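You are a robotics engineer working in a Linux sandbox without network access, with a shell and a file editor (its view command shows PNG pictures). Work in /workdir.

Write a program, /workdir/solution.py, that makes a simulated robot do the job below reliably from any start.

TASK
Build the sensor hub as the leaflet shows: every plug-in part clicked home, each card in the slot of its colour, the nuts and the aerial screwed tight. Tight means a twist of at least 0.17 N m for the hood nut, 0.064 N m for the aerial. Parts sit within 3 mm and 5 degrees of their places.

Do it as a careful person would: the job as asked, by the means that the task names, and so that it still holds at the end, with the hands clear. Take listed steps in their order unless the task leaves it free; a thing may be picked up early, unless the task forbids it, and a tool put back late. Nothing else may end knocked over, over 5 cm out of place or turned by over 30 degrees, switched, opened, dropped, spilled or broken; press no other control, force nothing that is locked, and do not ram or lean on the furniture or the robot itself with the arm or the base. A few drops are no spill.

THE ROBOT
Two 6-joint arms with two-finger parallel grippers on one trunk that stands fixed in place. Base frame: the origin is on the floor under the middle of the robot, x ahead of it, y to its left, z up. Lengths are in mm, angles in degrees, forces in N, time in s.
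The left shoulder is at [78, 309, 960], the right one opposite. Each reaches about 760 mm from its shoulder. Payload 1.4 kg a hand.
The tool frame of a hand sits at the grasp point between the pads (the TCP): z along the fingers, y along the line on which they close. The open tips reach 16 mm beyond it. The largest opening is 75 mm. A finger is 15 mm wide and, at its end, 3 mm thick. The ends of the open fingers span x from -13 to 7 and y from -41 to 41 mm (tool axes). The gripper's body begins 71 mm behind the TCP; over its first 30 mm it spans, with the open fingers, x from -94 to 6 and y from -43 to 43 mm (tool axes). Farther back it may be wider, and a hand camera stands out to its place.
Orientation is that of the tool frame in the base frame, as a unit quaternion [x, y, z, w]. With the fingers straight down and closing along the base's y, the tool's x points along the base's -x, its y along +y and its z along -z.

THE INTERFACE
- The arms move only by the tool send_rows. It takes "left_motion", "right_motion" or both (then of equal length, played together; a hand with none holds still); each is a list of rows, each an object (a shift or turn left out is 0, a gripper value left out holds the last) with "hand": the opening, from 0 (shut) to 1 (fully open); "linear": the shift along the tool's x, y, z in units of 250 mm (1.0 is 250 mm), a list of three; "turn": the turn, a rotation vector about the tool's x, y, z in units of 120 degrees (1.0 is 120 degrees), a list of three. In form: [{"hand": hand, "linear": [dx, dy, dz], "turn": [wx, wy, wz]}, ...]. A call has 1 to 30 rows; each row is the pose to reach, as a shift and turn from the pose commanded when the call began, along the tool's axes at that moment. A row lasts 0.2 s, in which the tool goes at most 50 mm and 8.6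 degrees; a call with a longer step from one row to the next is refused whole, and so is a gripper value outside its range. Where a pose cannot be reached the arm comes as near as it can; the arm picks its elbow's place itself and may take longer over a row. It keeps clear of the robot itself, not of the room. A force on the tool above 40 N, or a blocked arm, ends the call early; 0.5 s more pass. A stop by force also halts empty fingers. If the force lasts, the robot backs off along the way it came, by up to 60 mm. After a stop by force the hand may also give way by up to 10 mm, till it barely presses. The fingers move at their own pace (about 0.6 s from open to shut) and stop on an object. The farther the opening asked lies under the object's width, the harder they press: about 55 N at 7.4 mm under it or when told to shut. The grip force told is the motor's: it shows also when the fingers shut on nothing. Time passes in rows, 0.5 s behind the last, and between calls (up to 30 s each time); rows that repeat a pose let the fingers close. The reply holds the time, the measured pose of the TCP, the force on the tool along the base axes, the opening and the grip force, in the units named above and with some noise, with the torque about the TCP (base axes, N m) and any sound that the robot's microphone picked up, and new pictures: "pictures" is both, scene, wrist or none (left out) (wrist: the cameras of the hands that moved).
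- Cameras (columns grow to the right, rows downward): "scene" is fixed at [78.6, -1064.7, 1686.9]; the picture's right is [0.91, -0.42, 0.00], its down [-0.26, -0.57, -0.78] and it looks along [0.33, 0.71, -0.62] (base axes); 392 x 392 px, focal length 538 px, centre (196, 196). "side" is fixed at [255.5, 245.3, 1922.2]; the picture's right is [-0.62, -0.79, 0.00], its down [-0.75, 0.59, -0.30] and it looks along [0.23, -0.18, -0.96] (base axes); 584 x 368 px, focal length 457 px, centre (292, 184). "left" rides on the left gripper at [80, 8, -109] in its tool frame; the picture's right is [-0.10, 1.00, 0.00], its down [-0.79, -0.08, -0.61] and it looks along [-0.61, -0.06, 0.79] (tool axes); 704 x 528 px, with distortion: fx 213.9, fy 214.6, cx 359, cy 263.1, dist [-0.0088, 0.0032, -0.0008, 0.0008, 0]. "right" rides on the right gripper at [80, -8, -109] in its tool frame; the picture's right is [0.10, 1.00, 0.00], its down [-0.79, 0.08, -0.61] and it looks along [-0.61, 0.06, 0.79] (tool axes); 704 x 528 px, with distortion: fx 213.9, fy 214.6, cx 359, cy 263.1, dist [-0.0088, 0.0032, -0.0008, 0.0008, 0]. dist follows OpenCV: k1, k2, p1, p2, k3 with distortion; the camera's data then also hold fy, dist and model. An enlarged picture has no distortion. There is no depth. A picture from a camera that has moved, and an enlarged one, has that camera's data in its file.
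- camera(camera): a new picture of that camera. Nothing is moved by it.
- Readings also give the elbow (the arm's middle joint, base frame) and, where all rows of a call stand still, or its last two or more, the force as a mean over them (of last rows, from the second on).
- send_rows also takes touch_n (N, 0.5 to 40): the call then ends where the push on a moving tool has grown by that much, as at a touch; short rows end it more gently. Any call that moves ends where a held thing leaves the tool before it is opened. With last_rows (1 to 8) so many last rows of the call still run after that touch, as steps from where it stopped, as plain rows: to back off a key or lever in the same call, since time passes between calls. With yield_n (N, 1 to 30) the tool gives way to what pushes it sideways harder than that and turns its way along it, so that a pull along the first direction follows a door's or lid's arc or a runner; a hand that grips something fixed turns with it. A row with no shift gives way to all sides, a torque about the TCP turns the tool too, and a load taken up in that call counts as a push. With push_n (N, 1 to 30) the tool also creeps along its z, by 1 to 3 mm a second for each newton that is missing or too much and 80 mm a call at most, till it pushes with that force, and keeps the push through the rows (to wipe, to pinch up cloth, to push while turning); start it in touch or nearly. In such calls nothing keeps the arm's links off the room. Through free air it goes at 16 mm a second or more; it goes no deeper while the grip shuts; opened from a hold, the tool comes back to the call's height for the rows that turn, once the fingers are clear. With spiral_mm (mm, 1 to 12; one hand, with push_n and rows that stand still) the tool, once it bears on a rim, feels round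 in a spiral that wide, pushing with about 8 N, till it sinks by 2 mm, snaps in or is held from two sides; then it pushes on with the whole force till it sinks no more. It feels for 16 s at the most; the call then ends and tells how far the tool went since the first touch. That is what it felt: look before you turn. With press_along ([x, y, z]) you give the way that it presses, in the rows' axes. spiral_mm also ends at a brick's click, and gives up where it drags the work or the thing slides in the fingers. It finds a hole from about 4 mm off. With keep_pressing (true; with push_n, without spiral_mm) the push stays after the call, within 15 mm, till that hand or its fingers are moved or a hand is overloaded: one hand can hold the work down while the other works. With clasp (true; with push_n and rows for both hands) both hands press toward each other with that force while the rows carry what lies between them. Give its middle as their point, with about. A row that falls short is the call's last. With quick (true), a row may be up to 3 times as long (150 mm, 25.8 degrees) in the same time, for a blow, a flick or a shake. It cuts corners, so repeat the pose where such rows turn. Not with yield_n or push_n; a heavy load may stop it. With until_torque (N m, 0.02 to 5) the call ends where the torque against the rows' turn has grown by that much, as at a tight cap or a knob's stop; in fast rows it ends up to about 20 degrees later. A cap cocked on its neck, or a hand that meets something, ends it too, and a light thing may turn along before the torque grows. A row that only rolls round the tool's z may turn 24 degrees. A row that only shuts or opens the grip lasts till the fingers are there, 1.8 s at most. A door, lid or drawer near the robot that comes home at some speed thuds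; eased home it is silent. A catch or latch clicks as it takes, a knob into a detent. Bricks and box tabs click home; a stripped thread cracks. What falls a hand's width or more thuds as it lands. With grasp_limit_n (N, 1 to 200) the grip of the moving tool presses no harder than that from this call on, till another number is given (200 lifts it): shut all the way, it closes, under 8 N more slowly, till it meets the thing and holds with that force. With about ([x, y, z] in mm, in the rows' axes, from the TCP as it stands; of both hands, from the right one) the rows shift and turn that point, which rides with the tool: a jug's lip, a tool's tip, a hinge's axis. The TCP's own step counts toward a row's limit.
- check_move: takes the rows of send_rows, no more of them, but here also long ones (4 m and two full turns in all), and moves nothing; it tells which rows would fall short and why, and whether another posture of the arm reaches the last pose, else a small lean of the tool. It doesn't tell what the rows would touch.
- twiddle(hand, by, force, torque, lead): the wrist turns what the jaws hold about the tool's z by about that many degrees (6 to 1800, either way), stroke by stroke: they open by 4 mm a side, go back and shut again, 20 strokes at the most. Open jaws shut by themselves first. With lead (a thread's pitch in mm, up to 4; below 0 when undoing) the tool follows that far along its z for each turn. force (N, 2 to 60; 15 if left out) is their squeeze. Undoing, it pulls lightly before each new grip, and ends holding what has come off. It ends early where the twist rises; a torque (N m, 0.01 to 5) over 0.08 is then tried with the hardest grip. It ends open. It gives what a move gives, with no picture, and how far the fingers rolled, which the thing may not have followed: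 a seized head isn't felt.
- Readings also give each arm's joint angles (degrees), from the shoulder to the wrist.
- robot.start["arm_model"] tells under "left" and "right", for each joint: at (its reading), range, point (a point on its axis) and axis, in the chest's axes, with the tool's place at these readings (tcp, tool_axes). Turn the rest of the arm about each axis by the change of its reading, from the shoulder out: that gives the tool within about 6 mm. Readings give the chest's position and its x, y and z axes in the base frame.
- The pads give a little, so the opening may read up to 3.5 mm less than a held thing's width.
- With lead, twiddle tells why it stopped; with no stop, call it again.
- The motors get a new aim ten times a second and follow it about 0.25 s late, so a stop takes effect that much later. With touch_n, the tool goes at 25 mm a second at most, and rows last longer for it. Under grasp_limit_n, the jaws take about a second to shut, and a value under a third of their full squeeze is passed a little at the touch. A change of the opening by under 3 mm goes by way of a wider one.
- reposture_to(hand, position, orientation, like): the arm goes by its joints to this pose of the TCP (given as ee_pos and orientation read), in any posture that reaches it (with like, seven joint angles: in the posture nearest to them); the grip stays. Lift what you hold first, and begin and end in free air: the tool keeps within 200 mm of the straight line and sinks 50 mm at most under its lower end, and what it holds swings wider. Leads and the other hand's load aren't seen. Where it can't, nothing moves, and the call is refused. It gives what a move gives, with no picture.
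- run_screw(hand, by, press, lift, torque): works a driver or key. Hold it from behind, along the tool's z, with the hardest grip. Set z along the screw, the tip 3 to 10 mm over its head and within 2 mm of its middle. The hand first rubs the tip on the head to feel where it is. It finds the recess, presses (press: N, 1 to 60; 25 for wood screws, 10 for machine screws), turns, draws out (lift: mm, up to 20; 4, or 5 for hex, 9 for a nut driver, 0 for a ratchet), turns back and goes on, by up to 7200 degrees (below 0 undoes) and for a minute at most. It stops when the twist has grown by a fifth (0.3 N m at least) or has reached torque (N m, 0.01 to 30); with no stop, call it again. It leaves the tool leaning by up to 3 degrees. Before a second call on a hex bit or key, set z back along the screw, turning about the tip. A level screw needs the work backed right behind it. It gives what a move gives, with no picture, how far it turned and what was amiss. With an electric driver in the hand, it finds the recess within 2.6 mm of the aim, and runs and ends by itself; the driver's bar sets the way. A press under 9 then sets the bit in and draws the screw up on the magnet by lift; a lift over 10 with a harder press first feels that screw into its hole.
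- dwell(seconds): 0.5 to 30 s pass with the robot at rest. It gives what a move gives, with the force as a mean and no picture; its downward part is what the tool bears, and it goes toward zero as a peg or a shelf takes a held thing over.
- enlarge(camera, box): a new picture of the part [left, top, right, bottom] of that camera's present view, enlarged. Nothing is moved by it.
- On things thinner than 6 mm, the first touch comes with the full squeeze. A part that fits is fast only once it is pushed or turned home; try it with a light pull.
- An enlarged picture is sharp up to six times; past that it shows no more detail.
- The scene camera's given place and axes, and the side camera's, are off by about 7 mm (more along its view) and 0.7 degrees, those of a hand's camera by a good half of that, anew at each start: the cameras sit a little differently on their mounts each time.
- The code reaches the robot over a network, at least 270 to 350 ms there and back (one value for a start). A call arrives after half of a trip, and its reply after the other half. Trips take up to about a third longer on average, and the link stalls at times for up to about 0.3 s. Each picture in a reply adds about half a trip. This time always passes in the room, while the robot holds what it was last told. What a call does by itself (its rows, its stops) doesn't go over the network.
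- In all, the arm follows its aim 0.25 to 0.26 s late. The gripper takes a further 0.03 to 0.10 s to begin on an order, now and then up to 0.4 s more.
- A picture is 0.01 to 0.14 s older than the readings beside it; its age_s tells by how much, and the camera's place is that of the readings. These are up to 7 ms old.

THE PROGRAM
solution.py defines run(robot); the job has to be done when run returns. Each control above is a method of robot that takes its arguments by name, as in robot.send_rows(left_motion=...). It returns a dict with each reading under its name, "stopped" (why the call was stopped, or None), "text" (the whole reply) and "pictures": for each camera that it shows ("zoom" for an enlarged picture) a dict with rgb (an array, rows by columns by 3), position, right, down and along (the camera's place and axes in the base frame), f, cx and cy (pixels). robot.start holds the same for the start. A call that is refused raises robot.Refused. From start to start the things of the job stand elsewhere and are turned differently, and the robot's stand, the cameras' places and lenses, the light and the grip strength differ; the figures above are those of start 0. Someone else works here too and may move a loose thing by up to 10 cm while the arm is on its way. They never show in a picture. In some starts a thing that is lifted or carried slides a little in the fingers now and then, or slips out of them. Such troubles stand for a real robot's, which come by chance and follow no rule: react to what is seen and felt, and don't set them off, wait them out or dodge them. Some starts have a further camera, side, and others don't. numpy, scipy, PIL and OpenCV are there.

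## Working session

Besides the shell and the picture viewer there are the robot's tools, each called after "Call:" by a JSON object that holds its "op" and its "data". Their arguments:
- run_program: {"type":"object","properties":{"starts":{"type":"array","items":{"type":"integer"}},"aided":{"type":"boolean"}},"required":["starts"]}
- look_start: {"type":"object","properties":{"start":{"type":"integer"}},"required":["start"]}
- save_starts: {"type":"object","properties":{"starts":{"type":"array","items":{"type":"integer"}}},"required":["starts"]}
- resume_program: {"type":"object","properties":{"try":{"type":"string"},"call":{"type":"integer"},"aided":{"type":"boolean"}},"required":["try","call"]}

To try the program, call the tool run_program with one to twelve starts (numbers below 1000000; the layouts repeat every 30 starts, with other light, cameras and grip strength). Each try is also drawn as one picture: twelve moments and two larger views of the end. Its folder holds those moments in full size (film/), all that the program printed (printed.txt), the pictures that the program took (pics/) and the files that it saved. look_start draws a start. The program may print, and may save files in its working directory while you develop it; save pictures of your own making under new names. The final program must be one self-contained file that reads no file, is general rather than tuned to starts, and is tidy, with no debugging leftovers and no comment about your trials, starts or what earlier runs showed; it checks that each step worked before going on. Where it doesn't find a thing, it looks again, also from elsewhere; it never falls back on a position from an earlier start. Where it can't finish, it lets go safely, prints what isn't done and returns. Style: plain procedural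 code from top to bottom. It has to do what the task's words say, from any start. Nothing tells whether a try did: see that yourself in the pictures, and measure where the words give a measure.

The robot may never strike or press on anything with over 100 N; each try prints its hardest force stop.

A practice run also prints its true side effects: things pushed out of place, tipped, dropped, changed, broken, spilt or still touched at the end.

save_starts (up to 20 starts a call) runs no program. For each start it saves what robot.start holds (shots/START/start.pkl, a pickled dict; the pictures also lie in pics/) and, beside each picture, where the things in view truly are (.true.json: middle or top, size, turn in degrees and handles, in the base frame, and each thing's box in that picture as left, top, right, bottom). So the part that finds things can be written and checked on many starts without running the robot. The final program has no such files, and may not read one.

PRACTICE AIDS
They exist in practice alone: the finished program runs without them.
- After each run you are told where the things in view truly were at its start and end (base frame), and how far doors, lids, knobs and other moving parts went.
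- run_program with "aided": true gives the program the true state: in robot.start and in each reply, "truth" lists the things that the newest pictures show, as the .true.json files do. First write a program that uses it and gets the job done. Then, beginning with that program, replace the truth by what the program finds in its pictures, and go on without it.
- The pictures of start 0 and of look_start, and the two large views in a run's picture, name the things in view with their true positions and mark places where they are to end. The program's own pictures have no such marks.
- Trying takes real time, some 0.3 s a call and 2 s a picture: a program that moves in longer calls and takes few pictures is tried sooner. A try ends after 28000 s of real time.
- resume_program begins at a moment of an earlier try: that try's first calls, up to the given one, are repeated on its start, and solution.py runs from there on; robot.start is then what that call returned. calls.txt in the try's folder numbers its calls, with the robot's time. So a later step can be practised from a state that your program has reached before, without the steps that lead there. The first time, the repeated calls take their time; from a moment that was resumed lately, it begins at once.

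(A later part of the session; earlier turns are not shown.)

```bash
cd /workdir; wc -l src/*.py dev/*.py; cat m.sh; ls; ls tries 2>/dev/null | tail -20
```

```text
    91 src/a_geo.py
    51 src/b_arm.py
   150 src/c_models.py
   174 src/d_vision.py
   140 src/e_state.py
   151 src/f_move.py
    64 src/g_look.py
   122 src/h_plan.py
   337 src/i_find.py
   214 src/j_grasps.py
   219 src/k_handle.py
   122 src/l_drag.py
   187 src/m_build.py
   155 dev/d_vision_old.py
   102 dev/dbg.py
    30 dev/e1.py
    25 dev/e2.py
    18 dev/e3.py
    22 dev/e4.py
    38 dev/e5.py
    17 dev/e6.py
   129 dev/lib0.py
    62 dev/params.py
    33 dev/t1.py
    21 dev/t2.py
    22 dev/t3.py
    66 dev/t4.py
     3 dev/t5.py
    38 dev/t6.py
    50 dev/t7.py
    30 dev/t8.py
  2883 total
#!/bin/bash
cd /workdir; cat src/[a-y]_*.py dev/dbg.py "$@" > solution.py; python3 -m py_compile solution.py; date
__pycache__
ana
b.sh
dev
m.sh
pics
runs
shots
solution.py
src
start0
tools
v
```

```bash
cd /workdir; cat src/m_build.py
```

```text
# ---------------------------------------------------------------- building the hub

# How high over its place a part first meets what guides it there, and below which height it is past that.
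RIMS = {'board': (6.5, 2.5), 'hood': (14, 5), 'nut': (14, 11), 'aerial': (8.5, 6.7),
        **{kind: (SOCKETS[kind][2], SOCKETS[kind][2] + 2) for kind in SOCKETS}, **{colour: (20, 11) for colour in CARDS}}
NUDGES = [(0, 0), (0, 0), (0, 0), (1.2, 0), (-1.2, 0), (0, 1.2), (0, -1.2)]
# For what is screwed on: the grip under which the fingers slip when it is tight, and the twist to reach.
TIGHT = {'nut': (16, 0.3), 'aerial': (12, 0.15)}


def goal_of(job):
    return pose_of(the(job['base'])) @ job['pose']


def see_hub(picture, job):
    """Corrects the poses of the hub's large parts by a picture. Tells whether the one that a job builds on was seen."""
    seen = {kind: register(picture, the(kind)) for kind in BIG[::-1] if kind == 'chassis' or the(kind)['home']}
    return seen[job['base']]


def look_at_job(hands, job, thing):
    """Looks at a job's place and its part with each of the hands. Tells whether both were seen."""
    base = part = False
    for hand in hands:
        big = job['kind'] in BIG
        picture = snap(hand, corners_of(the('chassis')) if big else np.array([goal_of(job)[:3, 3], place_of(thing)]), 10 if big else 60)
        if not (seen := see_hub(picture, job)) and hand == hands[-1] and not base:
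            loosen(the('chassis'), (15, 15, 0, 0, 0, 5))
            seen = see_hub(picture, job)
        base |= seen
        part |= see_held(picture, thing) if thing['hand'] else register(picture, thing)
    return base and part


def height_over(job, thing):
    return apply(inv(goal_of(job)), pose_of(thing)[:3, 3])[2]


def turning_range(hand, job):
    """The longest run of headings, clockwise, through which the hand can turn the held part on its thread."""
    thing, angles = ARMS[hand]['held'], np.arange(360, -360, -5)
    tools = np.array([goal_of(job) @ upright(0, 0, 2, angle) @ inv(own_pose(thing)) for angle in angles])
    runs = np.split(angles, np.flatnonzero(np.maximum(reach_cost(hand, tools), reach_cost(hand, raised(tools, 15))) > 2.5))
    return max((run[1:] for run in runs), key=len)


def way_round(hand, job):
    """Which way round the held part is to go on: a nut at the start of a stroke, a fuse as suits the hand."""
    if job['kind'] in SCREWED:
        return turn(0, 0, next(iter(turning_range(hand, job)), 0))
    turns, cloud = [turn(0, 0, angle) for angle in range(0, 360, SYMMETRY.get(job['kind'], 360))], obstacles()
    tools = [goal_of(job) @ way @ inv(own_pose(ARMS[hand]['held'])) for way in turns]
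    return turns[np.argmin([reach_cost(hand, pose) + min(9, crowding(ARMS[hand]['width'] + 4, pose, cloud, 2.5)) for pose in tools])]


def line_up(hand, job, tool):
    """Brings the held part to a little over its place, by sight. Gives the hands that watch, or none if it was not seen."""
    kind, hands = job['kind'], [hand]
    heights = (100, 55, 22) if kind == 'hood' else (90, 45, 14) if kind == 'board' else RIMS[kind][0] + vec(35, 8)
    loosen(the('chassis'), (0.3, 0.3, 0, 0, 0, 0.1))
    travel(hand, tool(heights[0]))
    if kind in BIG + CARDS and holding(hand):
        target = apply(goal_of(job), vec(60 * SIDE[hand] * (kind in BIG), 0, 25))
        if (view := viewpoint(OTHER[hand], target, 260 if kind in BIG else 190, 55)) is not None:
            travel(OTHER[hand], view, 75, alone=False)
            hands.append(OTHER[hand])
    for height in heights[1:]:
        if not (holding(hand) and look_at_job(hands, job, ARMS[hand]['held'])):
            return []
        settle(hand, tool(height), 2, 2, goal_of(job)[:3, 3])
    return hands


def feel_round(hand, point, toward, size):
    """Rubs the held part on what holds it up, in a widening spiral that starts toward its place, so that it drops in."""
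    aim, give, shares = aim_of(hand), yielding(hand, point), np.linspace(0, 1, 24)
    pushes = (1.2 + 1.6 * shares) * np.exp(1j * (np.arctan2(toward[1], toward[0]) + 5 * np.pi * shares))
    torques = np.abs(pushes) * size / 1200 * np.sin(8 * np.pi * shares)
    play({hand: [aim + give @ (push.real, push.imag, 0, 0, 0, torque) for push, torque in zip(pushes, torques)] + [aim] * 2})


def enter(hand, job, tool):
    """Lowers the held part into what guides it to its place. Tells whether it went in."""
    thing, point, (rim, past) = ARMS[hand]['held'], goal_of(job)[:3, 3], RIMS[job['kind']]
    size = 115 if job['kind'] in BIG else 30
    settle(hand, tool(rim), 0.8 if job['kind'] in SOCKETS else 0.55, 5, point + (0, 0, rim), 3, size)
    bear(hand, tool(0 if job['kind'] not in SCREWED else past - 6), point, 2.5, 6)
    if height_over(job, thing) > past:
        feel_round(hand, point, point - pose_of(thing)[:3, 3], size)
    return height_over(job, thing) < past and norm((pose_of(thing)[:3, 3] - point)[:2]) < 3


def clicked(since):
    return WORLD['heard'][since:][-1:] == ['snap']


def push_home(hand, job, tool, since):
    """Bears down on a plug-in part, harder each time, till it has clicked."""
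    rest, give = joints_for(hand, tool(0)) + ARMS[hand]['sag'], -yielding(hand, goal_of(job)[:3, 3])[:, 2]
    for force in (18, 24, 29):
        if not clicked(since):
            play({hand: [rest + give * part for part in [*np.linspace(4, force, 8), force, *np.linspace(force, 3, 5)]]})
    return clicked(since)


def twist_of(hand):
    """The torque that the wrist's roll joint exerts beyond its friction."""
    arm = ARMS[hand]
    return np.radians(abs(arm['aim'] - arm['q'] - arm['sag'])[5] - arm['friction'][5]) * STIFFNESS[5]


def screw_home(hand, job):
    """Turns a nut or the aerial down its thread stroke by stroke, with a grip that slips once it is tight."""
    thing, (squeeze, wanted), point = ARMS[hand]['held'], TIGHT[job['kind']], goal_of(job)[:3, 3]
    angles, hold, width = turning_range(hand, job), inv(own_pose(thing)), ARMS[hand]['width']
    angles = np.linspace(angles[0], angles[-1], len(angles) // 4 + 2)

    def stroke(height):
        return [joints_for(hand, goal_of(job) @ upright(0, 0, height, angle) @ hold) for angle in angles]
    height, tight = height_over(job, thing), 0
    for _ in range(int(3600 / np.ptp(angles)) + 2):
        grip(hand, 0, grasp_limit_n=squeeze)
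        if abs(ARMS[hand]['width'] - width) > 4:
            break
        aims = leading(hand, stroke(height), 130)
        play({hand: aims[:1] + list(aims[1:] - 1.5 * yielding(hand, point)[:, 2])}, quick=True)
        tight = (tight + 1) * (twist_of(hand) > wanted)
        if tight == 2:
            break
        height = 1.5
        grip(hand, width + 26)
        follow(hand, stroke(9)[::-1], 130, quick=True)
        settle(hand, tool_pose(hand, stroke(height)[0]), 1.5, 3)
    grip(hand, width + 10, grasp_limit_n=200)
    return tight == 2


def lies_home(hands, job, thing):
    """Looks whether a large part has come down in its place."""
    loosen(thing, (1, 1, 2, 1, 1, 1))
    corners = CORNERS[job['kind']]
    return look_at_job(hands, job, thing) and np.abs(apply(inv(goal_of(job)) @ pose_of(thing), corners) - corners).max() < 3


def fit_in(hand, job):
    """Puts the held part in its place, and lets go of it once it is home."""
    thing, kind, way, nudge = ARMS[hand]['held'], job['kind'], way_round(hand, job), (0, 0)

    def tool(height):
        return goal_of(job) @ shift(*nudge, height) @ way @ inv(own_pose(thing))
    hands = line_up(hand, job, tool)
    for nudge in NUDGES:
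        since = len(WORLD['heard'])
        if not (hands and holding(hand) and look_at_job(hands, job, thing)):
            return
        if enter(hand, job, tool):
            job['done'] = (lies_home(hands, job, thing) if kind in BIG else screw_home(hand, job) if kind in SCREWED
                           else push_home(hand, job, tool, since))
        if job['done'] or clicked(since):
            let_go(hand)
            turned = yaw_of(inv(goal_of(job)) @ pose_of(thing))
            slack = (0.5, 0.5, 0.3, 0.1, 0.1, 0.2) if kind in BIG else (0.3, 0.3, 0.5, 1, 1, 1)
            set_pose(thing, goal_of(job) @ turn(0, 0, turned - wrap(turned, SYMMETRY.get(kind, 360))), slack, home=True)
            job['done'] = True
            return
        if ARMS[hand]['width'] > ARMS[hand]['gripped'] + 5:
            let_go(hand)
            return lose(thing)
        slide(hand, raised(tool_pose(hand), max(3, RIMS[kind][0] + 7 - height_over(job, thing))), pace=12)


def do_job(job):
    for _ in range(4):
        hand = None if job['done'] else fetch(job)
        if hand is None:
            break
        fit_in(hand, job)
        set_aside(hand)


def prepare():
    pictures = survey(lambda: False)
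    look_round([thing['kind'] for thing in THINGS if not thing['found']], lambda: len(known()) == len(THINGS))
    if search('chassis'):
        map_table(pictures)
```

```bash
cd /workdir; cat src/e_state.py src/f_move.py
```

```text
# ---------------------------------------------------------------- what is known: one Kalman filter for arms and things

# An arm's errors: of its base, its joints' zeros, its tool, a part that changes as it moves, and its camera's mount.
ARM_SPREAD = vec(6, 6, 7, 0.6, 0.6, 0.6, 0.2, 0.4, 0.8, 2.5, 1.2, 2.5, 2.3, 2.3, 2.3,
                 0.8, 0.8, 0.8, 0.25, 0.25, 0.25, 3, 3, 3, 0.4, 0.4, 0.4)
SLOTS = {'left': np.arange(27), 'right': np.arange(27, 54)}
WORLD = {}
ARMS = {}
THINGS = []


def begin(robot):
    kinds = [kind for kind, count in COUNTS.items() for _ in range(count)]
    THINGS[:] = [{'kind': kind, 'slots': 54 + 6 * i + np.arange(6), 'found': False, 'hand': None, 'home': False, 'failed': []}
                 for i, kind in enumerate(kinds)]
    spread = np.concatenate([ARM_SPREAD, ARM_SPREAD, np.zeros(6 * len(kinds))])
    WORLD.update(robot=robot, state=0 * spread, spread=np.diag(spread ** 2), heard=[], suspects=[], kept=[])
    for hand in HANDS:
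        WORLD['state'][SLOTS[hand][2]] = -5
        ARMS[hand] = {'held': None, 'q': np.zeros(6), 'sag': np.zeros(6), 'friction': FRICTION, 'synced': False}
    take_readings(robot.start)


def take_readings(reply):
    for hand, arm in ARMS.items():
        if hand + '_ee_pos' in reply:
            q = np.delete(reply[hand + '_joint angles'], 2).astype(float)
            place = apply(shoulder(hand), chain(hand, q)[:3, 3])
            rates = np.array([apply(shoulder(hand), chain(hand, q + 0.01 * e)[:3, 3]) - place for e in np.eye(6)]) * 100
            q += rates @ np.linalg.solve(rates.T @ rates + 30 * np.eye(3), reply[hand + '_ee_pos'] - place)
            kept, drift = np.exp(-max(0, np.abs(q - arm['q']).max() - 0.3) / 25), SLOTS[hand][15:21]
            WORLD['state'][drift] *= kept
            WORLD['spread'][drift] *= kept
            WORLD['spread'][:, drift] *= kept
            WORLD['spread'][drift, drift] += (1 - kept ** 2) * ARM_SPREAD[15:21] ** 2
            arm.update(q=q, width=reply[hand + '_grip_width'])


def call(name, **arguments):
    reply = getattr(WORLD['robot'], name)(**arguments)
    take_readings(reply)
    WORLD['heard'] += re.findall(r'snap|pop|crack', ' '.join(re.findall(r'heard:.*', reply['text'])))
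    if reply['stopped'] or 'out of reach' in reply['text']:
        for arm in ARMS.values():
            arm['synced'] = False
    return reply


def arm_ends(hand):
    error = WORLD['state'][SLOTS[hand]]
    return shoulder(hand) @ from_twist(error[:6]), error[6:12], shift(*error[12:15]) @ from_twist(error[15:21])


def tool_pose(hand, q=None):
    """Where the tool truly is at the joint readings q, or now."""
    base, zeros, tool = arm_ends(hand)
    return base @ chain(hand, (ARMS[hand]['q'] if q is None else q) + zeros) @ tool


def joints_for(hand, pose):
    base, zeros, tool = arm_ends(hand)
    return unchain(hand, inv(base) @ pose @ inv(tool)) - zeros


def lens(hand):
    error = WORLD['state'][SLOTS[hand]]
    return shift(*error[21:24]) @ mount(hand) @ turn(*error[24:])


def camera_pose(hand, q=None):
    return tool_pose(hand, q) @ lens(hand)


def own_pose(thing):
    """A thing's pose on its carrier."""
    return thing['anchor'] @ from_twist(WORLD['state'][thing['slots']])


def carrier_of(thing):
    """The pose of what a thing moves with: the hand that holds it, the chassis once it is home, or else the room."""
    return tool_pose(thing['hand']) if thing['hand'] else own_pose(the('chassis')) if thing['home'] else np.eye(4)


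def pose_of(thing):
    return carrier_of(thing) @ own_pose(thing)


def place_of(thing):
    return apply(pose_of(thing), MIDDLES[thing['kind']])


def loosen(thing, slack):
    """Adds doubt to a thing's pose; slack holds shifts and turns along the axes of the room."""
    axes = np.kron(np.eye(2), pose_of(thing)[:3, :3])
    WORLD['spread'][np.ix_(thing['slots'], thing['slots'])] += axes.T @ np.diag(np.square(slack)) @ axes


def set_pose(thing, pose, slack, hand=None, home=False):
    thing.update(found=True, hand=hand, home=home)
    thing['anchor'] = inv(carrier_of(thing)) @ pose
    WORLD['state'][thing['slots']] = 0
    WORLD['spread'][thing['slots']] = WORLD['spread'][:, thing['slots']] = 0
    loosen(thing, slack)


def things_of(*kinds):
    return [thing for thing in THINGS if thing['kind'] in kinds]


def the(kind):
    return things_of(kind)[0]


def known(*skipped):
    return [thing for thing in THINGS if thing['found'] and not any(thing is other for other in skipped)]


def linearised(function, slots):
    """A pose that depends on the state, and the rates of its twist."""
    pose, rates, state = function(), np.zeros((6, len(WORLD['state']))), WORLD['state']
    for slot in slots:
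        state[slot] += 0.01
        rates[:, slot] = twist(inv(pose) @ function()) * 100
        state[slot] -= 0.01
    return pose, rates


def correct(rates, residual, noise, gate):
    """The filter's update. A measurement far outside what was expected is left out."""
    spread = WORLD['spread']
    inverse = np.linalg.inv(rates @ spread @ rates.T + noise)
    surprise = residual @ inverse @ residual
    if surprise < gate:
        gain = spread @ rates.T @ inverse / max(1, surprise / 25)
        WORLD['state'] += gain @ residual
        spread = spread - gain @ rates @ spread
        WORLD['spread'] = (spread + spread.T) / 2
    return surprise < gate


# ---------------------------------------------------------------- moving the arms

# How unevenly each joint slips, in degrees, and all the sets of joints that a small move could use.
JERK = vec(0.09, 0.15, 0.28, 0.26, 0.11, 0.11)
JOINT_SETS = np.array(list(itertools.product((0, 1), repeat=6))[1:])
SHOULDER = np.eye(6)[1]


def sync(hand):
    """Gives the arm an absolute command, so that the command that later rows start from is known."""
    arm = ARMS[hand]
    arm['aim'] = np.clip(arm['q'] + arm['sag'], LOWEST + 1, HIGHEST - 1)
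    pose, arm['synced'] = shoulder(hand) @ chain(hand, arm['aim']), True
    try:
        call('reposture_to', hand=hand, position=pose[:3, 3].tolist(), like=np.insert(arm['aim'], 2, 0).tolist(),
             orientation=Rotation.from_matrix(pose[:3, :3]).as_quat().tolist())
    except WORLD['robot'].Refused:
        arm['aim'] = arm['q']


def aim_of(hand):
    if not ARMS[hand]['synced']:
        sync(hand)
    return ARMS[hand]['aim']


def paced(hand, aims, pace):
    """Joint commands, one a row, that pass through the aims at no more than pace (mm a row)."""
    rows = []
    for a, b in zip(aims, aims[1:]):
        poses = np.array([chain(hand, q) for q in np.linspace(a, b, 7)])
        steps = twist(inv(poses[:-1]) @ poses[1:])
        length = 6 * max(np.linalg.norm(steps[:, :3], axis=1).max(), 5.5 * np.linalg.norm(steps[:, 3:], axis=1).max())
        rows += list(np.linspace(a, b, int(length / pace) + 2)[1:])
    return rows


def play(rows, opening=None, **options):
    """Runs each hand's command through its list of joint aims, one a row. Tells whether nothing stopped it."""
    pace = 130 if options.get('quick') else 46
    rows = {hand: paced(hand, [aim_of(hand), *np.clip(aims, LOWEST - 1, HIGHEST + 1)], pace) for hand, aims in rows.items()}
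    count = max(map(len, rows.values()))
    for begun in range(0, count, 30):
        motions = {}
        for hand, aims in rows.items():
            part = [aims[min(i, len(aims) - 1)] for i in range(begun, min(count, begun + 30))]
            steps = twist(inv(chain(hand, ARMS[hand]['aim'])) @ np.array([chain(hand, q) for q in part]))
            motions[hand + '_motion'] = [{'linear': (s[:3] / 250).tolist(), 'turn': (s[3:] / 120).tolist()} for s in steps]
            if opening is not None:
                motions[hand + '_motion'][0]['hand'] = float(np.clip(opening / 75, 0, 1))
            ARMS[hand]['aim'] = part[-1]
        call('send_rows', **motions, **options)
        if not all(ARMS[hand]['synced'] for hand in rows):
            return False
    return True


def leading(hand, path, pace):
    """Joint commands for a path of joint readings. They first take up each joint's friction, and then lead it by that."""
    arm = ARMS[hand]
    aim_of(hand)
    steps = np.diff([arm['q'], *path], axis=0)
    arm['way'] = np.sign(steps[-1]) * (np.abs(steps[-1]) > 0.02)
    leads = arm['sag'] + arm['friction'] * np.sign(steps) * (np.abs(steps) > 0.02)
    return [arm['q'] + leads[0]] + paced(hand, [arm['q'] + leads[0], *(path + leads)], pace)


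def follow(hand, path, pace=42, **options):
    """Takes a hand along a path of joint readings in free air, and learns how far its joints sag and stick there."""
    aims, arm = leading(hand, path, pace), ARMS[hand]
    before = arm['q']
    if not play({hand: aims}, **options):
        return False
    lag = arm['aim'] - arm['q'] - arm['sag']
    if np.abs(lag).max() > 5:
        arm['synced'] = False
        return False
    excess = lag - np.where(arm['way'], arm['way'] * arm['friction'], np.clip(lag, -arm['friction'], arm['friction']))
    excess += 0.15 * arm['way'] * (np.abs(arm['q'] - before) < 0.03)
    arm['sag'] = np.clip(arm['sag'] + excess - 0.6 * np.clip(excess, -0.5, 0.5), -3.5, 3.5)
    arm['friction'] = np.clip(arm['friction'] + 0.12 * arm['way'] * np.clip(excess, -0.4, 0.4), 0.1, 1.3)
    return True


def line(hand, *poses, step=25):
    """Joint readings along straight lines from the tool's present pose through the poses."""
    path, here = [], tool_pose(hand)
    for pose in poses:
        change = twist(inv(here) @ pose)
        count = int(max(norm(change[:3]), 4 * norm(change[3:])) / step) + 1
        path += [joints_for(hand, here @ from_twist(change * (i + 1) / count)) for i in range(count)]
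        here = pose
    return path


def slide(hand, *poses, pace=25, **options):
    return follow(hand, line(hand, *poses), pace, **options)


def levers(hand, point):
    """How a point that rides with the tool shifts and turns for a degree of each joint."""
    q, local = ARMS[hand]['q'], inv(tool_pose(hand)) @ shift(*point)
    return np.array([twist(shift(*-point) @ tool_pose(hand, q + 0.01 * e) @ local) for e in np.eye(6)]) * 100


def yielding(hand, point):
    """How far the command has to lead the joints for each newton and newton metre that the tool exerts at a point."""
    return np.degrees(levers(hand, point) * np.repeat((0.18 / np.pi, 1), 3) / STIFFNESS[:, None])


def miss_of(hand, pose, point):
    """How far off the pose the tool is: sideways at the point, in height, and in angle."""
    error = tool_pose(hand) @ inv(pose)
    off = apply(error, point) - point
    return norm(off[:2]), off[2], norm(rotvec(error))


def settle(hand, pose, within, tries, point=None, above=0.0, size=30):
    """Brings the tool close to a pose nearby, or to that far above it on the shoulder's arc, by as few joints as will do.

    The miss is reckoned at a point of a thing of that size, and counts less along the arc."""
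    miss = np.inf
    for _ in range(tries):
        rates = levers(hand, pose[:3, 3] if point is None else point)
        change = joints_for(hand, pose) - ARMS[hand]['q'] + SHOULDER * above / rates[1, 2]
        rates[:, :2] -= np.outer(rates[:, 2], np.clip(rates[1, :2] / rates[1, 2], -1, 1))
        rates *= 1, 1, 0.4, 0.3 + size / 250, 0.3 + size / 250, size / 57
        before, miss = miss, norm(change @ rates)
        if miss < within or miss > max(4, 0.85 * before):
            break
        if miss > 7:
            slide(hand, tool_pose(hand, ARMS[hand]['q'] + change), pace=15)
            continue
        steps = np.array([change @ rates @ np.linalg.pinv(rates * used[:, None]) for used in JOINT_SETS])
        misses = (((steps - change) @ rates) ** 2).sum(1) + JOINT_SETS @ (JERK ** 2 * (rates ** 2).sum(1))
        follow(hand, [ARMS[hand]['q'] + steps[np.argmin(misses)]], 6)


def bear(hand, pose, point, force, arc=0.0):
    """Goes down to a pose and bears on whatever holds the tool back with up to that force.

    It goes the first bit of the way by the shoulder alone, whose arc is truer than a line of all joints."""
    q, rates = ARMS[hand]['q'], levers(hand, point)
    aims = leading(hand, [q - SHOULDER * arc / rates[1, 2]] * (arc > 0) + [joints_for(hand, pose)], 4)
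    return play({hand: aims + paced(hand, [aims[-1], aims[-1] - force * yielding(hand, point)[:, 2]], 5)})


def grip(hand, opening, **options):
    return call('send_rows', **{hand + '_motion': [{'hand': float(np.clip(opening / 75, 0, 1))}]}, **options)
```

```bash
cd /workdir; cat src/g_look.py src/h_plan.py src/j_grasps.py
```

```text
# ---------------------------------------------------------------- looking with the hand cameras

def snap(hand, points, margin=0.0):
    """An enlarged picture from the hand's camera that shows the points, with a margin (mm) round them."""
    local = apply(inv(camera_pose(hand)), np.atleast_2d(points))
    depth = np.maximum(local[:, 2:], 30)
    pixels, room = local[:, :2] / depth * 214 + (359, 263), margin * 214 / depth
    low, high = np.maximum((pixels - room).min(0), 0), np.minimum((pixels + room).max(0), (704, 528))
    half = np.clip(((high - low) / (704, 528)).max(), 1 / 6, 1) * vec(352, 264)
    middle = np.clip((low + high) / 2, half, (704, 528) - half)
    return enlarged(hand, [*(middle - half), *(middle + half)])


def enlarged(hand, corners):
    picture = dict(call('enlarge', camera=hand, box=[float(value) for value in corners])['pictures']['zoom'])
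    given = frame(picture['position'], np.stack([picture['right'], picture['down'], picture['along']], 1))
    picture.update(hand=hand, q=unchain(hand, inv(shoulder(hand)) @ given @ inv(mount(hand))), width=ARMS[hand]['width'])
    return picture


def seen_from(picture, thing):
    if thing['hand'] == picture['hand']:
        return inv(lens(picture['hand'])) @ own_pose(thing)
    return inv(camera_pose(picture['hand'], picture['q'])) @ pose_of(thing)


def scenery(picture, thing=None):
    """The fingers and the other things in view, in the camera's frame."""
    hand = picture['hand']
    scene = [(finger_shape(picture['width']), inv(lens(hand))),
             (gripper(ARMS[OTHER[hand]]['width']), inv(camera_pose(hand, picture['q'])) @ tool_pose(OTHER[hand]))]
    scene += [(SHAPES[other['kind']], seen_from(picture, other)) for other in known(thing)]
    corners = [apply(pose, np.concatenate([body['points'] for body in shape])) for shape, pose in scene]
    size = picture['rgb'].shape[1::-1]
    return [item for item, points in zip(scene, corners) if points[:, 2].max() > 20
            and (project(picture, points).max(0) > 0).all() and (project(picture, points).min(0) < size).all()]


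def measure(picture, shape, function, slots, others, least, gate, start=None):
    """Fits a shape whose pose in the camera's frame is a function of the state, and corrects the state by it."""
    guess, rates = linearised(function, slots)
    expected = rates @ WORLD['spread'] @ rates.T
    doubt = np.sqrt(np.linalg.eigvalsh(expected[:3, :3]).max()) * picture['f'] / max(guess[2, 3], 60)
    search = min(4 * doubt + 6, 200) if start is None else 6
    pose, share, found, noise = fit(picture, shape, guess, 4 * expected + np.diag([0.25] * 6), others, search, start)
    return share >= least and correct(rates, found, noise, gate)


def register(picture, thing, least=0.55, gate=50, start=None):
    slots = [SLOTS[hand] for hand in {picture['hand'], thing['hand']} - {None}] + [thing['slots']]
    slots = np.concatenate(slots + [the('chassis')['slots']] * thing['home'])
    return measure(picture, SHAPES[thing['kind']], lambda: seen_from(picture, thing), slots, scenery(picture, thing), least, gate, start)


def observe(hand, thing, margin=10, least=0.55):
    """Takes a picture of a thing and corrects its pose. Tells whether it was seen where it should be."""
    return register(snap(hand, apply(pose_of(thing), CORNERS[thing['kind']]), margin), thing, least)


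def find_fingers(hand):
    picture = snap(hand, apply(tool_pose(hand), np.array([(0, -ARMS[hand]['width'] / 2, 0), (0, ARMS[hand]['width'] / 2, 0)])), 40)
    return measure(picture, finger_shape(picture['width']), lambda: inv(lens(hand)), SLOTS[hand][21:], (), 0.4, 60)


# ---------------------------------------------------------------- ways through free space

PARKED = {hand: shift(250, 520 * s, 1000) @ pointing(40 * s, 10) for hand, s in SIDE.items()}
GRIPPERS = {}
BULGES = np.array([(x, side * y, z) for x, y, z in ((-140, 36, -205), (-140, 36, -132), (-96, 62, -80), (96, 24, -110)) for side in (-1, 1)])


def gripper(opening):
    key = round(opening)
    if key not in GRIPPERS:
        GRIPPERS[key] = finger_shape(key) + WRIST
    return GRIPPERS[key]


def obstacles(*skipped):
    return np.concatenate([np.zeros((0, 3))] + [apply(pose_of(thing), SKINS[thing['kind']]) for thing in known(*skipped) if not thing['hand']])


def clearance(bodies, pose, cloud, enough=20.0):
    """How far convex bodies at a pose stay from a cloud of points and from the table, which the fingertips may touch."""
    corners = [apply(pose, body['points']) for body in bodies]
    low, high = np.min([c.min(0) for c in corners], 0), np.max([c.max(0) for c in corners], 0)
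    gap = min(enough, *(c[:, 2].min() - TABLE + 3 * (body['points'][0, 2] > 0) for c, body in zip(corners, bodies)))
    near = cloud[cloud[:, 2] > low[2] - enough]
    near = near[((near > low - enough) & (near < high + enough)).all(1)]
    for body, points in zip(bodies, corners):
        close = near[((near > points.min(0) - gap) & (near < points.max(0) + gap)).all(1)]
        if len(close):
            gap = min(gap, (apply(inv(pose), close) @ body['planes'][:, :3].T + body['planes'][:, 3]).max(1).min())
    return gap


def load_of(hand):
    """The gripper's bodies and the box round what it holds."""
    thing, bodies = ARMS[hand]['held'], gripper(ARMS[hand]['width'])
    if thing is None:
        return bodies
    corners = CORNERS[thing['kind']]
    return bodies + [solid(apply(own_pose(thing), box(*zip(corners.min(0), corners.max(0)), 'black')['points']), 'black')]


def reach_cost(hand, poses):
    """What it costs to have the tool at poses: more near the joints' limits, near the trunk, and with the arm stretched or folded."""
    q = joints_for(hand, poses)
    spare, elbow, rear = leeway(q), q[..., 2], (poses[..., 0, :3] @ BULGES.T).min(-1) + poses[..., 0, 3]
    cost = sum(np.maximum(0, excess) ** 2 for excess in ((12 - spare) / 8, (np.abs(elbow - 105) - 40) / 30, (185 - rear) / 25, (q[..., 0] - 56) / 8))
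    return np.where((spare > 2.5) & (rear > 150) & (q[..., 0] < 68), cost, np.inf)


def limited(q):
    return np.clip(q, LOWEST + 1, HIGHEST - 1)


def route(hand, goal):
    """A path of joint readings to a tool pose: up, over everything in the way, and down."""
    start, bodies, cloud = tool_pose(hand), load_of(hand), np.concatenate([obstacles(), arm_points(OTHER[hand])])
    far = norm(twist(inv(start) @ goal) * (1, 1, 1, 2, 2, 2)) > 90
    needed = min(15, clearance(bodies, start, cloud) - 1, clearance(bodies, goal, cloud) - 1)
    points, best = np.concatenate([body['points'] for body in bodies]), None
    for height in range(int(TABLE), 1061, 30):
        up, down = ([limited(joints_for(hand, shift(0, 0, z - pose[2, 3]) @ pose))
                     for z in np.linspace(pose[2, 3], max(height, pose[2, 3]), int(max(0, height - pose[2, 3]) / 45 + 1.99))]
                    for pose in (start, goal))
        across = [tool_pose(hand, q) for q in np.linspace(up[-1], down[-1], int(np.abs(up[-1] - down[-1]).max() / 3) + 3)]
        gap = min(apply(pose, points)[:, 2].min() for pose in across) - TABLE - 45 if far else 20
        if gap > 0:
            gap = min(clearance(bodies, pose, cloud) for pose in across) - (15 if far else needed)
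        if best is None or gap > best[0]:
            best = gap, up[1:] + down[::-1]
        if gap >= 0:
            break
    return best[1]


def edge_points(bodies):
    return np.concatenate([np.linspace(body['points'][a], body['points'][b], 7) for body in bodies for a, b, _, _ in body['edges']])


def arm_points(hand, q=None):
    """Points over an arm's gripper and along its links, now or at the joint readings q."""
    q = ARMS[hand]['q'] if q is None else q
    elbow = apply(shoulder(hand) @ turn(0, 0, -SIDE[hand] * q[0]) @ shift(20, 0, 0) @ turn(0, q[1], 0), vec(0, 0, 264))
    links = np.linspace(elbow, apply(tool_pose(hand, q), vec(-80, 0, -166)), 12)
    links = (links[:, None] + 35 * np.vstack([np.eye(3), -np.eye(3)])).reshape(-1, 3)
    return np.concatenate([links, apply(tool_pose(hand, q), edge_points(load_of(hand)))])


def arm_gap(hand, q, other_q=None):
    """How far an arm at the joint readings q stays from the other one."""
    return cKDTree(arm_points(OTHER[hand], other_q)).query(arm_points(hand, q), distance_upper_bound=100)[0].min()


def park(hand):
    if norm(tool_pose(hand)[:3, 3] - PARKED[hand][:3, 3]) > 40:
        travel(hand, PARKED[hand], alone=False)


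def travel(hand, goal, opening=None, alone=True):
    """Goes to a pose through free air. Unless both hands are to work together, the other one makes way first."""
    if alone:
        park(OTHER[hand])
    return any(follow(hand, route(hand, goal), opening=opening) for _ in range(2))


def viewpoint(hand, target, distance, steep=45, heading=None):
    """A tool pose from which the hand's camera sees a point past its own fingers and the other arm."""
    outward = np.degrees(np.arctan2(*(target - shoulder(hand)[:3, 3])[1::-1]))
    options, other = [], arm_points(OTHER[hand])
    for yaw, tilt, far in itertools.product(outward + np.arange(-90, 91, 15), range(-20, 51, 10), distance * vec(1, 1.25, 1.6, 2.2)):
        aim = pointing(yaw, tilt)
        pose = shift(*target) @ aim @ inv(shift(*lens(hand)[:3, 3] + far * vec(-0.31, 0, 0.95)))
        if reach_cost(hand, pose) < np.inf:
            options.append((far / distance * 2 + abs(tilt + 18 - steep) / 30 + abs(wrap(yaw - (outward if heading is None else heading))) / 60, pose))
    cloud = obstacles()
    for _, pose in sorted(options, key=first):
        sight = np.linspace((pose @ lens(hand))[:3, 3], target, 30)[:-int(1500 / distance)]
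        if (clearance(load_of(hand), pose, cloud, 25) > 20 and arm_gap(hand, joints_for(hand, pose)) > 45
                and np.linalg.norm(sight[:, None] - other, axis=2).min() > 15):
            return pose
    return None


# ---------------------------------------------------------------- choosing grasps

# The block that the fingers pinch: its middle, length and width, its foot and top, and how low the fingertips go on it.
HOLDS = {'relay': (0, 0, 15, 28, 0, 27, 13), 'fuse': (0, 0, 26, 10, 0, 18, 10), 'flex': (0, 0, 24, 12, 0, 12, 6.8),
         'terminal': (0, 0, 22, 14, 0, 18, 10), 'board': (-3, 8, 22, 39, 0, 24.4, 6), 'hood': (0, 0, 56, 18, 65.5, 80.5, 68),
         'nut': (0, 0, 24, 24, 0, 11.5, 3), 'aerial': (0, 0, 15, 15, 0, 28, 7), **{colour: (0, 0, 12, 32, 34, 44, 35) for colour in CARDS}}
TILTS = (-35, -24, -12, 0, 10, 20, 28, 36, 44, 51, 56, 61, 67)
SCREWED = ('nut', 'aerial')
CHANCE = np.random.default_rng(0)
STAGING = 3.0
MARGIN = 7.0
OPEN_GRIPPER = edge_points(gripper(75))
# The leaflet's steps: the kind of part, the thing it goes on, and its place on that thing.
JOBS = [{'kind': kind, 'base': base, 'pose': shift(*place), 'done': False} for kind, base, place in [
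    ('board', 'chassis', (0, 0, PLATE + 10.6)),
    *[(kind, 'board', (x, y, 0)) for kind in CARDS + ('relay', 'fuse') for x, y in PLACES[kind]],
    ('hood', 'chassis', (0, 24, PLATE)),
    *[('nut', 'hood', (x, 0, 65.5)) for x, _ in POSTS],
    *[(kind, 'board', (x, y, 0)) for kind in ('flex', 'terminal') for x, y in PLACES[kind]],
    ('aerial', 'hood', (75, 0, 68))]]


def on_chassis(job):
    """The drawn place of a job's part on the chassis."""
    return job['pose'] if job['base'] == 'chassis' else on_chassis(next(base for base in JOBS if base['kind'] == job['base'])) @ job['pose']


def pinch(x, y, low, heading, tilt):
    """The tool's pose with the fingertips over a point and their lowest corner at a height."""
    corner = 6.5 * np.clip(tilt / 40, -1, 1)
    rise = (6.5 - abs(corner)) * abs(np.sin(np.radians(tilt)))
    return shift(x, y, low + rise) @ pointing(heading, tilt) @ shift(0.5 - corner, 0, -16)


def grasp(use, pose, width, tilt, cost=0.0, family=None):
    """A way to hold a thing: what it serves for, the tool's pose in the thing's frame, the width pinched, and a cost."""
    return {'use': use, 'pose': pose, 'width': width, 'cost': cost + (tilt / 36) ** 2 + 0.5 * (tilt < 0), 'family': family}


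def fitting_grasps(kind):
    """The grasps with which a part can be put in its place."""
    x, y, length, width, _, _, low = HOLDS[kind]
    tilts = (0, 4, 8, 12) if kind in SCREWED else TILTS[1:] if kind in BIG else TILTS[1:-3]
    return [grasp('fit', pinch(x, y, low, heading, tilt), length if heading % 180 else width, tilt,
                  tilt * (kind in SCREWED), (heading % SYMMETRY.get(kind, 360), tilt))
            for heading in range(0, 360, 20 if kind in SCREWED else 90) for tilt in tilts]


def edge_grasps(kind):
    """The grasps across a lying card's side edges, which leave its grip block free for the other hand."""
    return [grasp('give', inv(rest) @ pinch(*apply(rest, vec(0, 0, 23))[:2], TABLE + 0.5, heading, tilt), 56, tilt)
            for rest in resting_poses(kind)[1:3] for heading in (0, 180) for tilt in TILTS[1:-4]]


def carrying_grasps(kind, pose, step):
    """The grasps from above on a thing in any pose. A rough one is askew, and turns the thing as it closes."""
    x, y, length, width, foot, top, low = HOLDS[kind]
    block = apply(pose, box(span(x, length), span(y, width), (foot, top), 'black')['points'])
    middle, level = apply(pose, vec(x, y, 0.4 * foot + 0.6 * top)), pose[:3, np.argmin(np.abs(pose[2, :3]) + (0.1, 0, 0.2))]
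    low = max(TABLE + 1.5, block[:, 2].max() - (4.5 if kind in CARDS else max(top - low, 9)))
    grasps = []
    for angle, tilt in itertools.product(range(0, 360, step), TILTS):
        tool = pinch(*middle[:2], low, np.degrees(np.arctan2(level[1], level[0])) + angle, tilt)
        if kind in SCREWED and lean_of(pose) < 45:
            grasps.append(grasp('rough', inv(pose) @ tool, width, tilt))
        elif (across := np.ptp(block @ tool[:3, 1])) < 62:
            grasps.append(grasp('rough' if angle % 90 else 'carry', inv(pose) @ tool, across, tilt, 0.5 + 4 * (angle % 90 > 0)))
    return grasps


def crowding(opening, pose, cloud, roomy=4.0):
    gap = clearance(gripper(min(opening, 75)), pose, cloud, roomy)
    return 2.5 * (1 - gap / roomy) ** 2 if gap > 0 else np.inf


def fitting_costs(job, grasps):
    """For each hand and grasp, the cost of finishing a job with it, once the chassis is where it is to go."""
    hub = WORLD.get('goal', pose_of(the('chassis')))
    there = [other for other in JOBS if other['done']] + list(itertools.takewhile(lambda other: other is not job, JOBS))
    cloud = apply(hub, np.concatenate([SKINS['chassis']] + [apply(on_chassis(other), SKINS[other['kind']])
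                                                            for other in JOBS if any(other is each for each in there)]))
    if 'goal' not in WORLD:
        cloud = np.concatenate([cloud, obstacles(*[thing for thing in THINGS if thing['home'] or thing['kind'] in ('chassis', job['kind'])])])
    costs, ways = np.full((2, len(grasps)), np.inf), np.zeros((2, len(grasps)))
    for i, each in enumerate(grasps):
        tool = hub @ on_chassis(job) @ each['pose']
        reach = vec(*[reach_cost(hand, tool) for hand in HANDS])
        if each['use'] == 'fit' and reach.min() < np.inf:
            alike = [other['family'] == each['family'] for other in grasps]
            costs[:, alike] = np.minimum(costs[:, alike], (reach + each['cost'] + crowding(each['width'] + 4, tool, cloud, 2.5))[:, None])
            ways[:, alike] += (reach < 2.5)[:, None]
    if job['kind'] in SCREWED:
        costs += (12 / (ways + 0.01)) ** 2 - 1
    for i, each in enumerate(grasps):
        if each['use'] == 'give':
            for h in (0, 1):
                takers = [j for j in np.argsort(costs[1 - h]) if grasps[j]['use'] == 'fit' and costs[1 - h, j] < np.inf][:4]
                costs[h, i] = min([costs[1 - h, j] + meeting_cost(each['pose'], grasps[j]) for j in takers], default=np.inf)
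    return costs


def meeting_cost(giver, taker):
    """How near two grippers come when both are on a card."""
    lifted = shift(0, 0, 2 * TABLE)
    return crowding(taker['width'] + 16, lifted @ taker['pose'], apply(lifted @ giver, OPEN_GRIPPER), 14)


def hemmed_in(thing):
    """Whether the fingertips may not get down beside a card: it rests on something, or they did not before."""
    return place_of(thing)[2] > TABLE + 7 or abs(lean_of(pose_of(thing)) - 81) > 11 or len(thing['failed']) > 0


def picking_costs(thing, grasps):
    """For each hand and grasp, the cost of taking a thing from where it is. Notes how far the fingers should open."""
    pose, cloud = pose_of(thing), obstacles()
    costs = np.array([reach_cost(hand, pose @ np.array([each['pose'] for each in grasps])) for hand in HANDS])
    for i, each in enumerate(grasps):
        tool = pose @ each['pose']
        if costs[:, i].min() < np.inf:
            cost, each['opening'] = np.inf, 75
            for spare in (16, 11, 7):
                if cost > (16 - spare) / 7 and abs(tool[2, 1]) < 0.6:
                    cost, each['opening'] = min((cost, each['opening']), (
                        crowding(each['width'] + spare, tool, cloud, 3) + (16 - spare) / 7, each['width'] + spare))
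            costs[:, i] += cost + each['cost'] + 8 * (each['use'] == 'give' and hemmed_in(thing))
            for hand, failed in thing['failed']:
                costs[HANDS.index(hand), i] += 2 * (norm(rotvec(inv(failed) @ each['pose'])) < 15)
    return costs


def movable_for(thing):
    """The small things that could be cleared away to make room for a large one that is still to be picked up."""
    return [other for other in known() if thing['kind'] in BIG and not thing['hand'] and not other['home'] and other['kind'] not in BIG + ('aerial',)]


def spots_for(thing, rests):
    """Poses in which a thing could be put down with room round it, which rest each is, and their costs."""
    kind, movable = thing['kind'], movable_for(thing)
    taken = footprints([corners_of(other) for other in known(thing, *movable) if not other['hand']] + WORLD['kept'])
    room, parts = distance_from(taken | ~WORLD['bench']), np.array([place_of(other) for other in movable]).reshape(-1, 3)
    radii = vec(*[norm(np.ptp(corners_of(other), axis=0)[:2]) / 2 for other in movable])
    low, high = CORNERS[kind].min(0), CORNERS[kind].max(0)
    lattice = np.array(list(itertools.product(*[np.linspace(a, b, int((b - a) / 25) + 2) for a, b in zip(low, high)])))
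    places = GRID[25:125:4, 55:345:4].reshape(-1, 3) * (1, 1, 0)
    places = places[room[cells_of(places)] > 15]
    spots, numbers, costs = [], [], []
    for (number, rest), yaw in itertools.product(enumerate(rests), range(0, 360, 15)):
        turned = turn(0, 0, yaw) @ rest
        gap = room[cells_of(places[:, None] + apply(turned, lattice))].min(1)
        here, gap = places[gap > 8], gap[gap > 8]
        local = apply(inv(turned), parts - here[:, None])
        covered = (np.maximum(low - local, local - high)[..., :2].max(2) < radii + 8).sum(1)
        spots.append(turned + np.pad(here[..., None], ((0, 0), (0, 1), (3, 0))))
        numbers.append(np.full(len(here), number))
        costs.append((np.maximum(0, (25 if kind in BIG else 40) - gap) / 20) ** 2 + covered
                     + np.linalg.norm((here - place_of(thing))[:, :2], axis=1) / 600)
    spots, numbers, costs = map(np.concatenate, (spots, numbers, costs))
    chosen = np.argsort(costs + 3 * CHANCE.random(len(costs)))[:2000]
    return spots[chosen], numbers[chosen], costs[chosen]


def plan(thing, job, must_move=False):
    """The cheapest way to get a thing to where a job needs it, putting it down up to twice for a new grasp.

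    Gives the cost and the first step: a hand, a grasp, and the pose in which to put the thing down, or None."""
    kind, pose = thing['kind'], pose_of(thing)
    grasps = fitting_grasps(kind) + (edge_grasps(kind) if kind in CARDS else [])
    last, now = fitting_costs(job, grasps), picking_costs(thing, grasps)
    h, i = np.unravel_index(np.argmin(now + last), now.shape)
    direct = np.inf if must_move else now[h, i] + last[h, i], HANDS[h], grasps[i], None
    if direct[0] < STAGING + 2 * last.min() + 0.5:
        return direct
    fallen = kind not in CARDS and lean_of(pose) > 45
    rests = resting_poses(kind)[:5 if fallen else 1] if kind not in CARDS else resting_poses(kind)[slice(7, 11) if lean_of(pose) > 140 else slice(1, 3)]
    others = carrying_grasps(kind, pose, 15)
    costs = picking_costs(thing, others)
    best = np.argsort(costs.min(0))[:60 if fallen else 24]
    later = [each for rest in rests[1:] if fallen for each in carrying_grasps(kind, rest, 90) if each['cost'] > 1.5]
    grasps += [others[i] for i in best] + later
    now = np.hstack([now, costs[:, best], np.full((2, len(later)), np.inf)])
    last = np.hstack([last, np.full((2, len(grasps) - last.shape[1]), np.inf)])
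    return min(direct, plan_by_table(thing, rests, grasps, now, last), key=first)


def plan_by_table(thing, rests, grasps, now, last):
    spots, numbers, price = spots_for(thing, rests)
    if not len(spots):
        return np.inf, None, None, None
    tools, own = np.array([each['pose'] for each in grasps]), vec(*[each['cost'] for each in grasps])
    there, cloud, checked = np.full((len(spots), 2, len(grasps)), np.inf, np.float32), obstacles(thing, *movable_for(thing)), set()
    for (number, rest), (i, each) in itertools.product(enumerate(rests), enumerate(grasps)):
        if abs((rest @ tools[i])[2, 1]) < 0.2 and (cost := crowding(each['width'] + 10, rest @ tools[i], cloud[:0], 3)) < np.inf:
            for h, hand in enumerate(HANDS):
                there[numbers == number, h, i] = cost + reach_cost(hand, spots[numbers == number] @ tools[i])
    for _ in range(80):
        held = last
        for _ in range(2):
            onward = (there + own + held).reshape(len(spots), -1)
            via = there + (onward.min(1) + price + STAGING)[:, None, None]
            held = np.minimum(last, via.min(0))
        total = now + via.min(0)
        h, i = np.unravel_index(np.argmin(total), total.shape)
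        spot = np.argmin(via[:, h, i])
        fresh = {(spot, i), (spot, np.argmin(onward[spot]) % len(grasps))} - checked
        if np.isinf(total[h, i]) or not fresh:
            return total[h, i], HANDS[h], grasps[i], spots[spot]
        for _, j in fresh:
            cost = crowding(grasps[j]['width'] + 14, spots[spot] @ tools[j] @ shift(0, 0, -3), cloud, 6)
            there[spot, :, j] += cost * (cost > 0.3)
            price[np.linalg.norm((spots - spots[spot])[:, :2, 3], axis=1) < 40] += 0.3 * (cost > 1)
        checked |= fresh
    return np.inf, None, None, None
```

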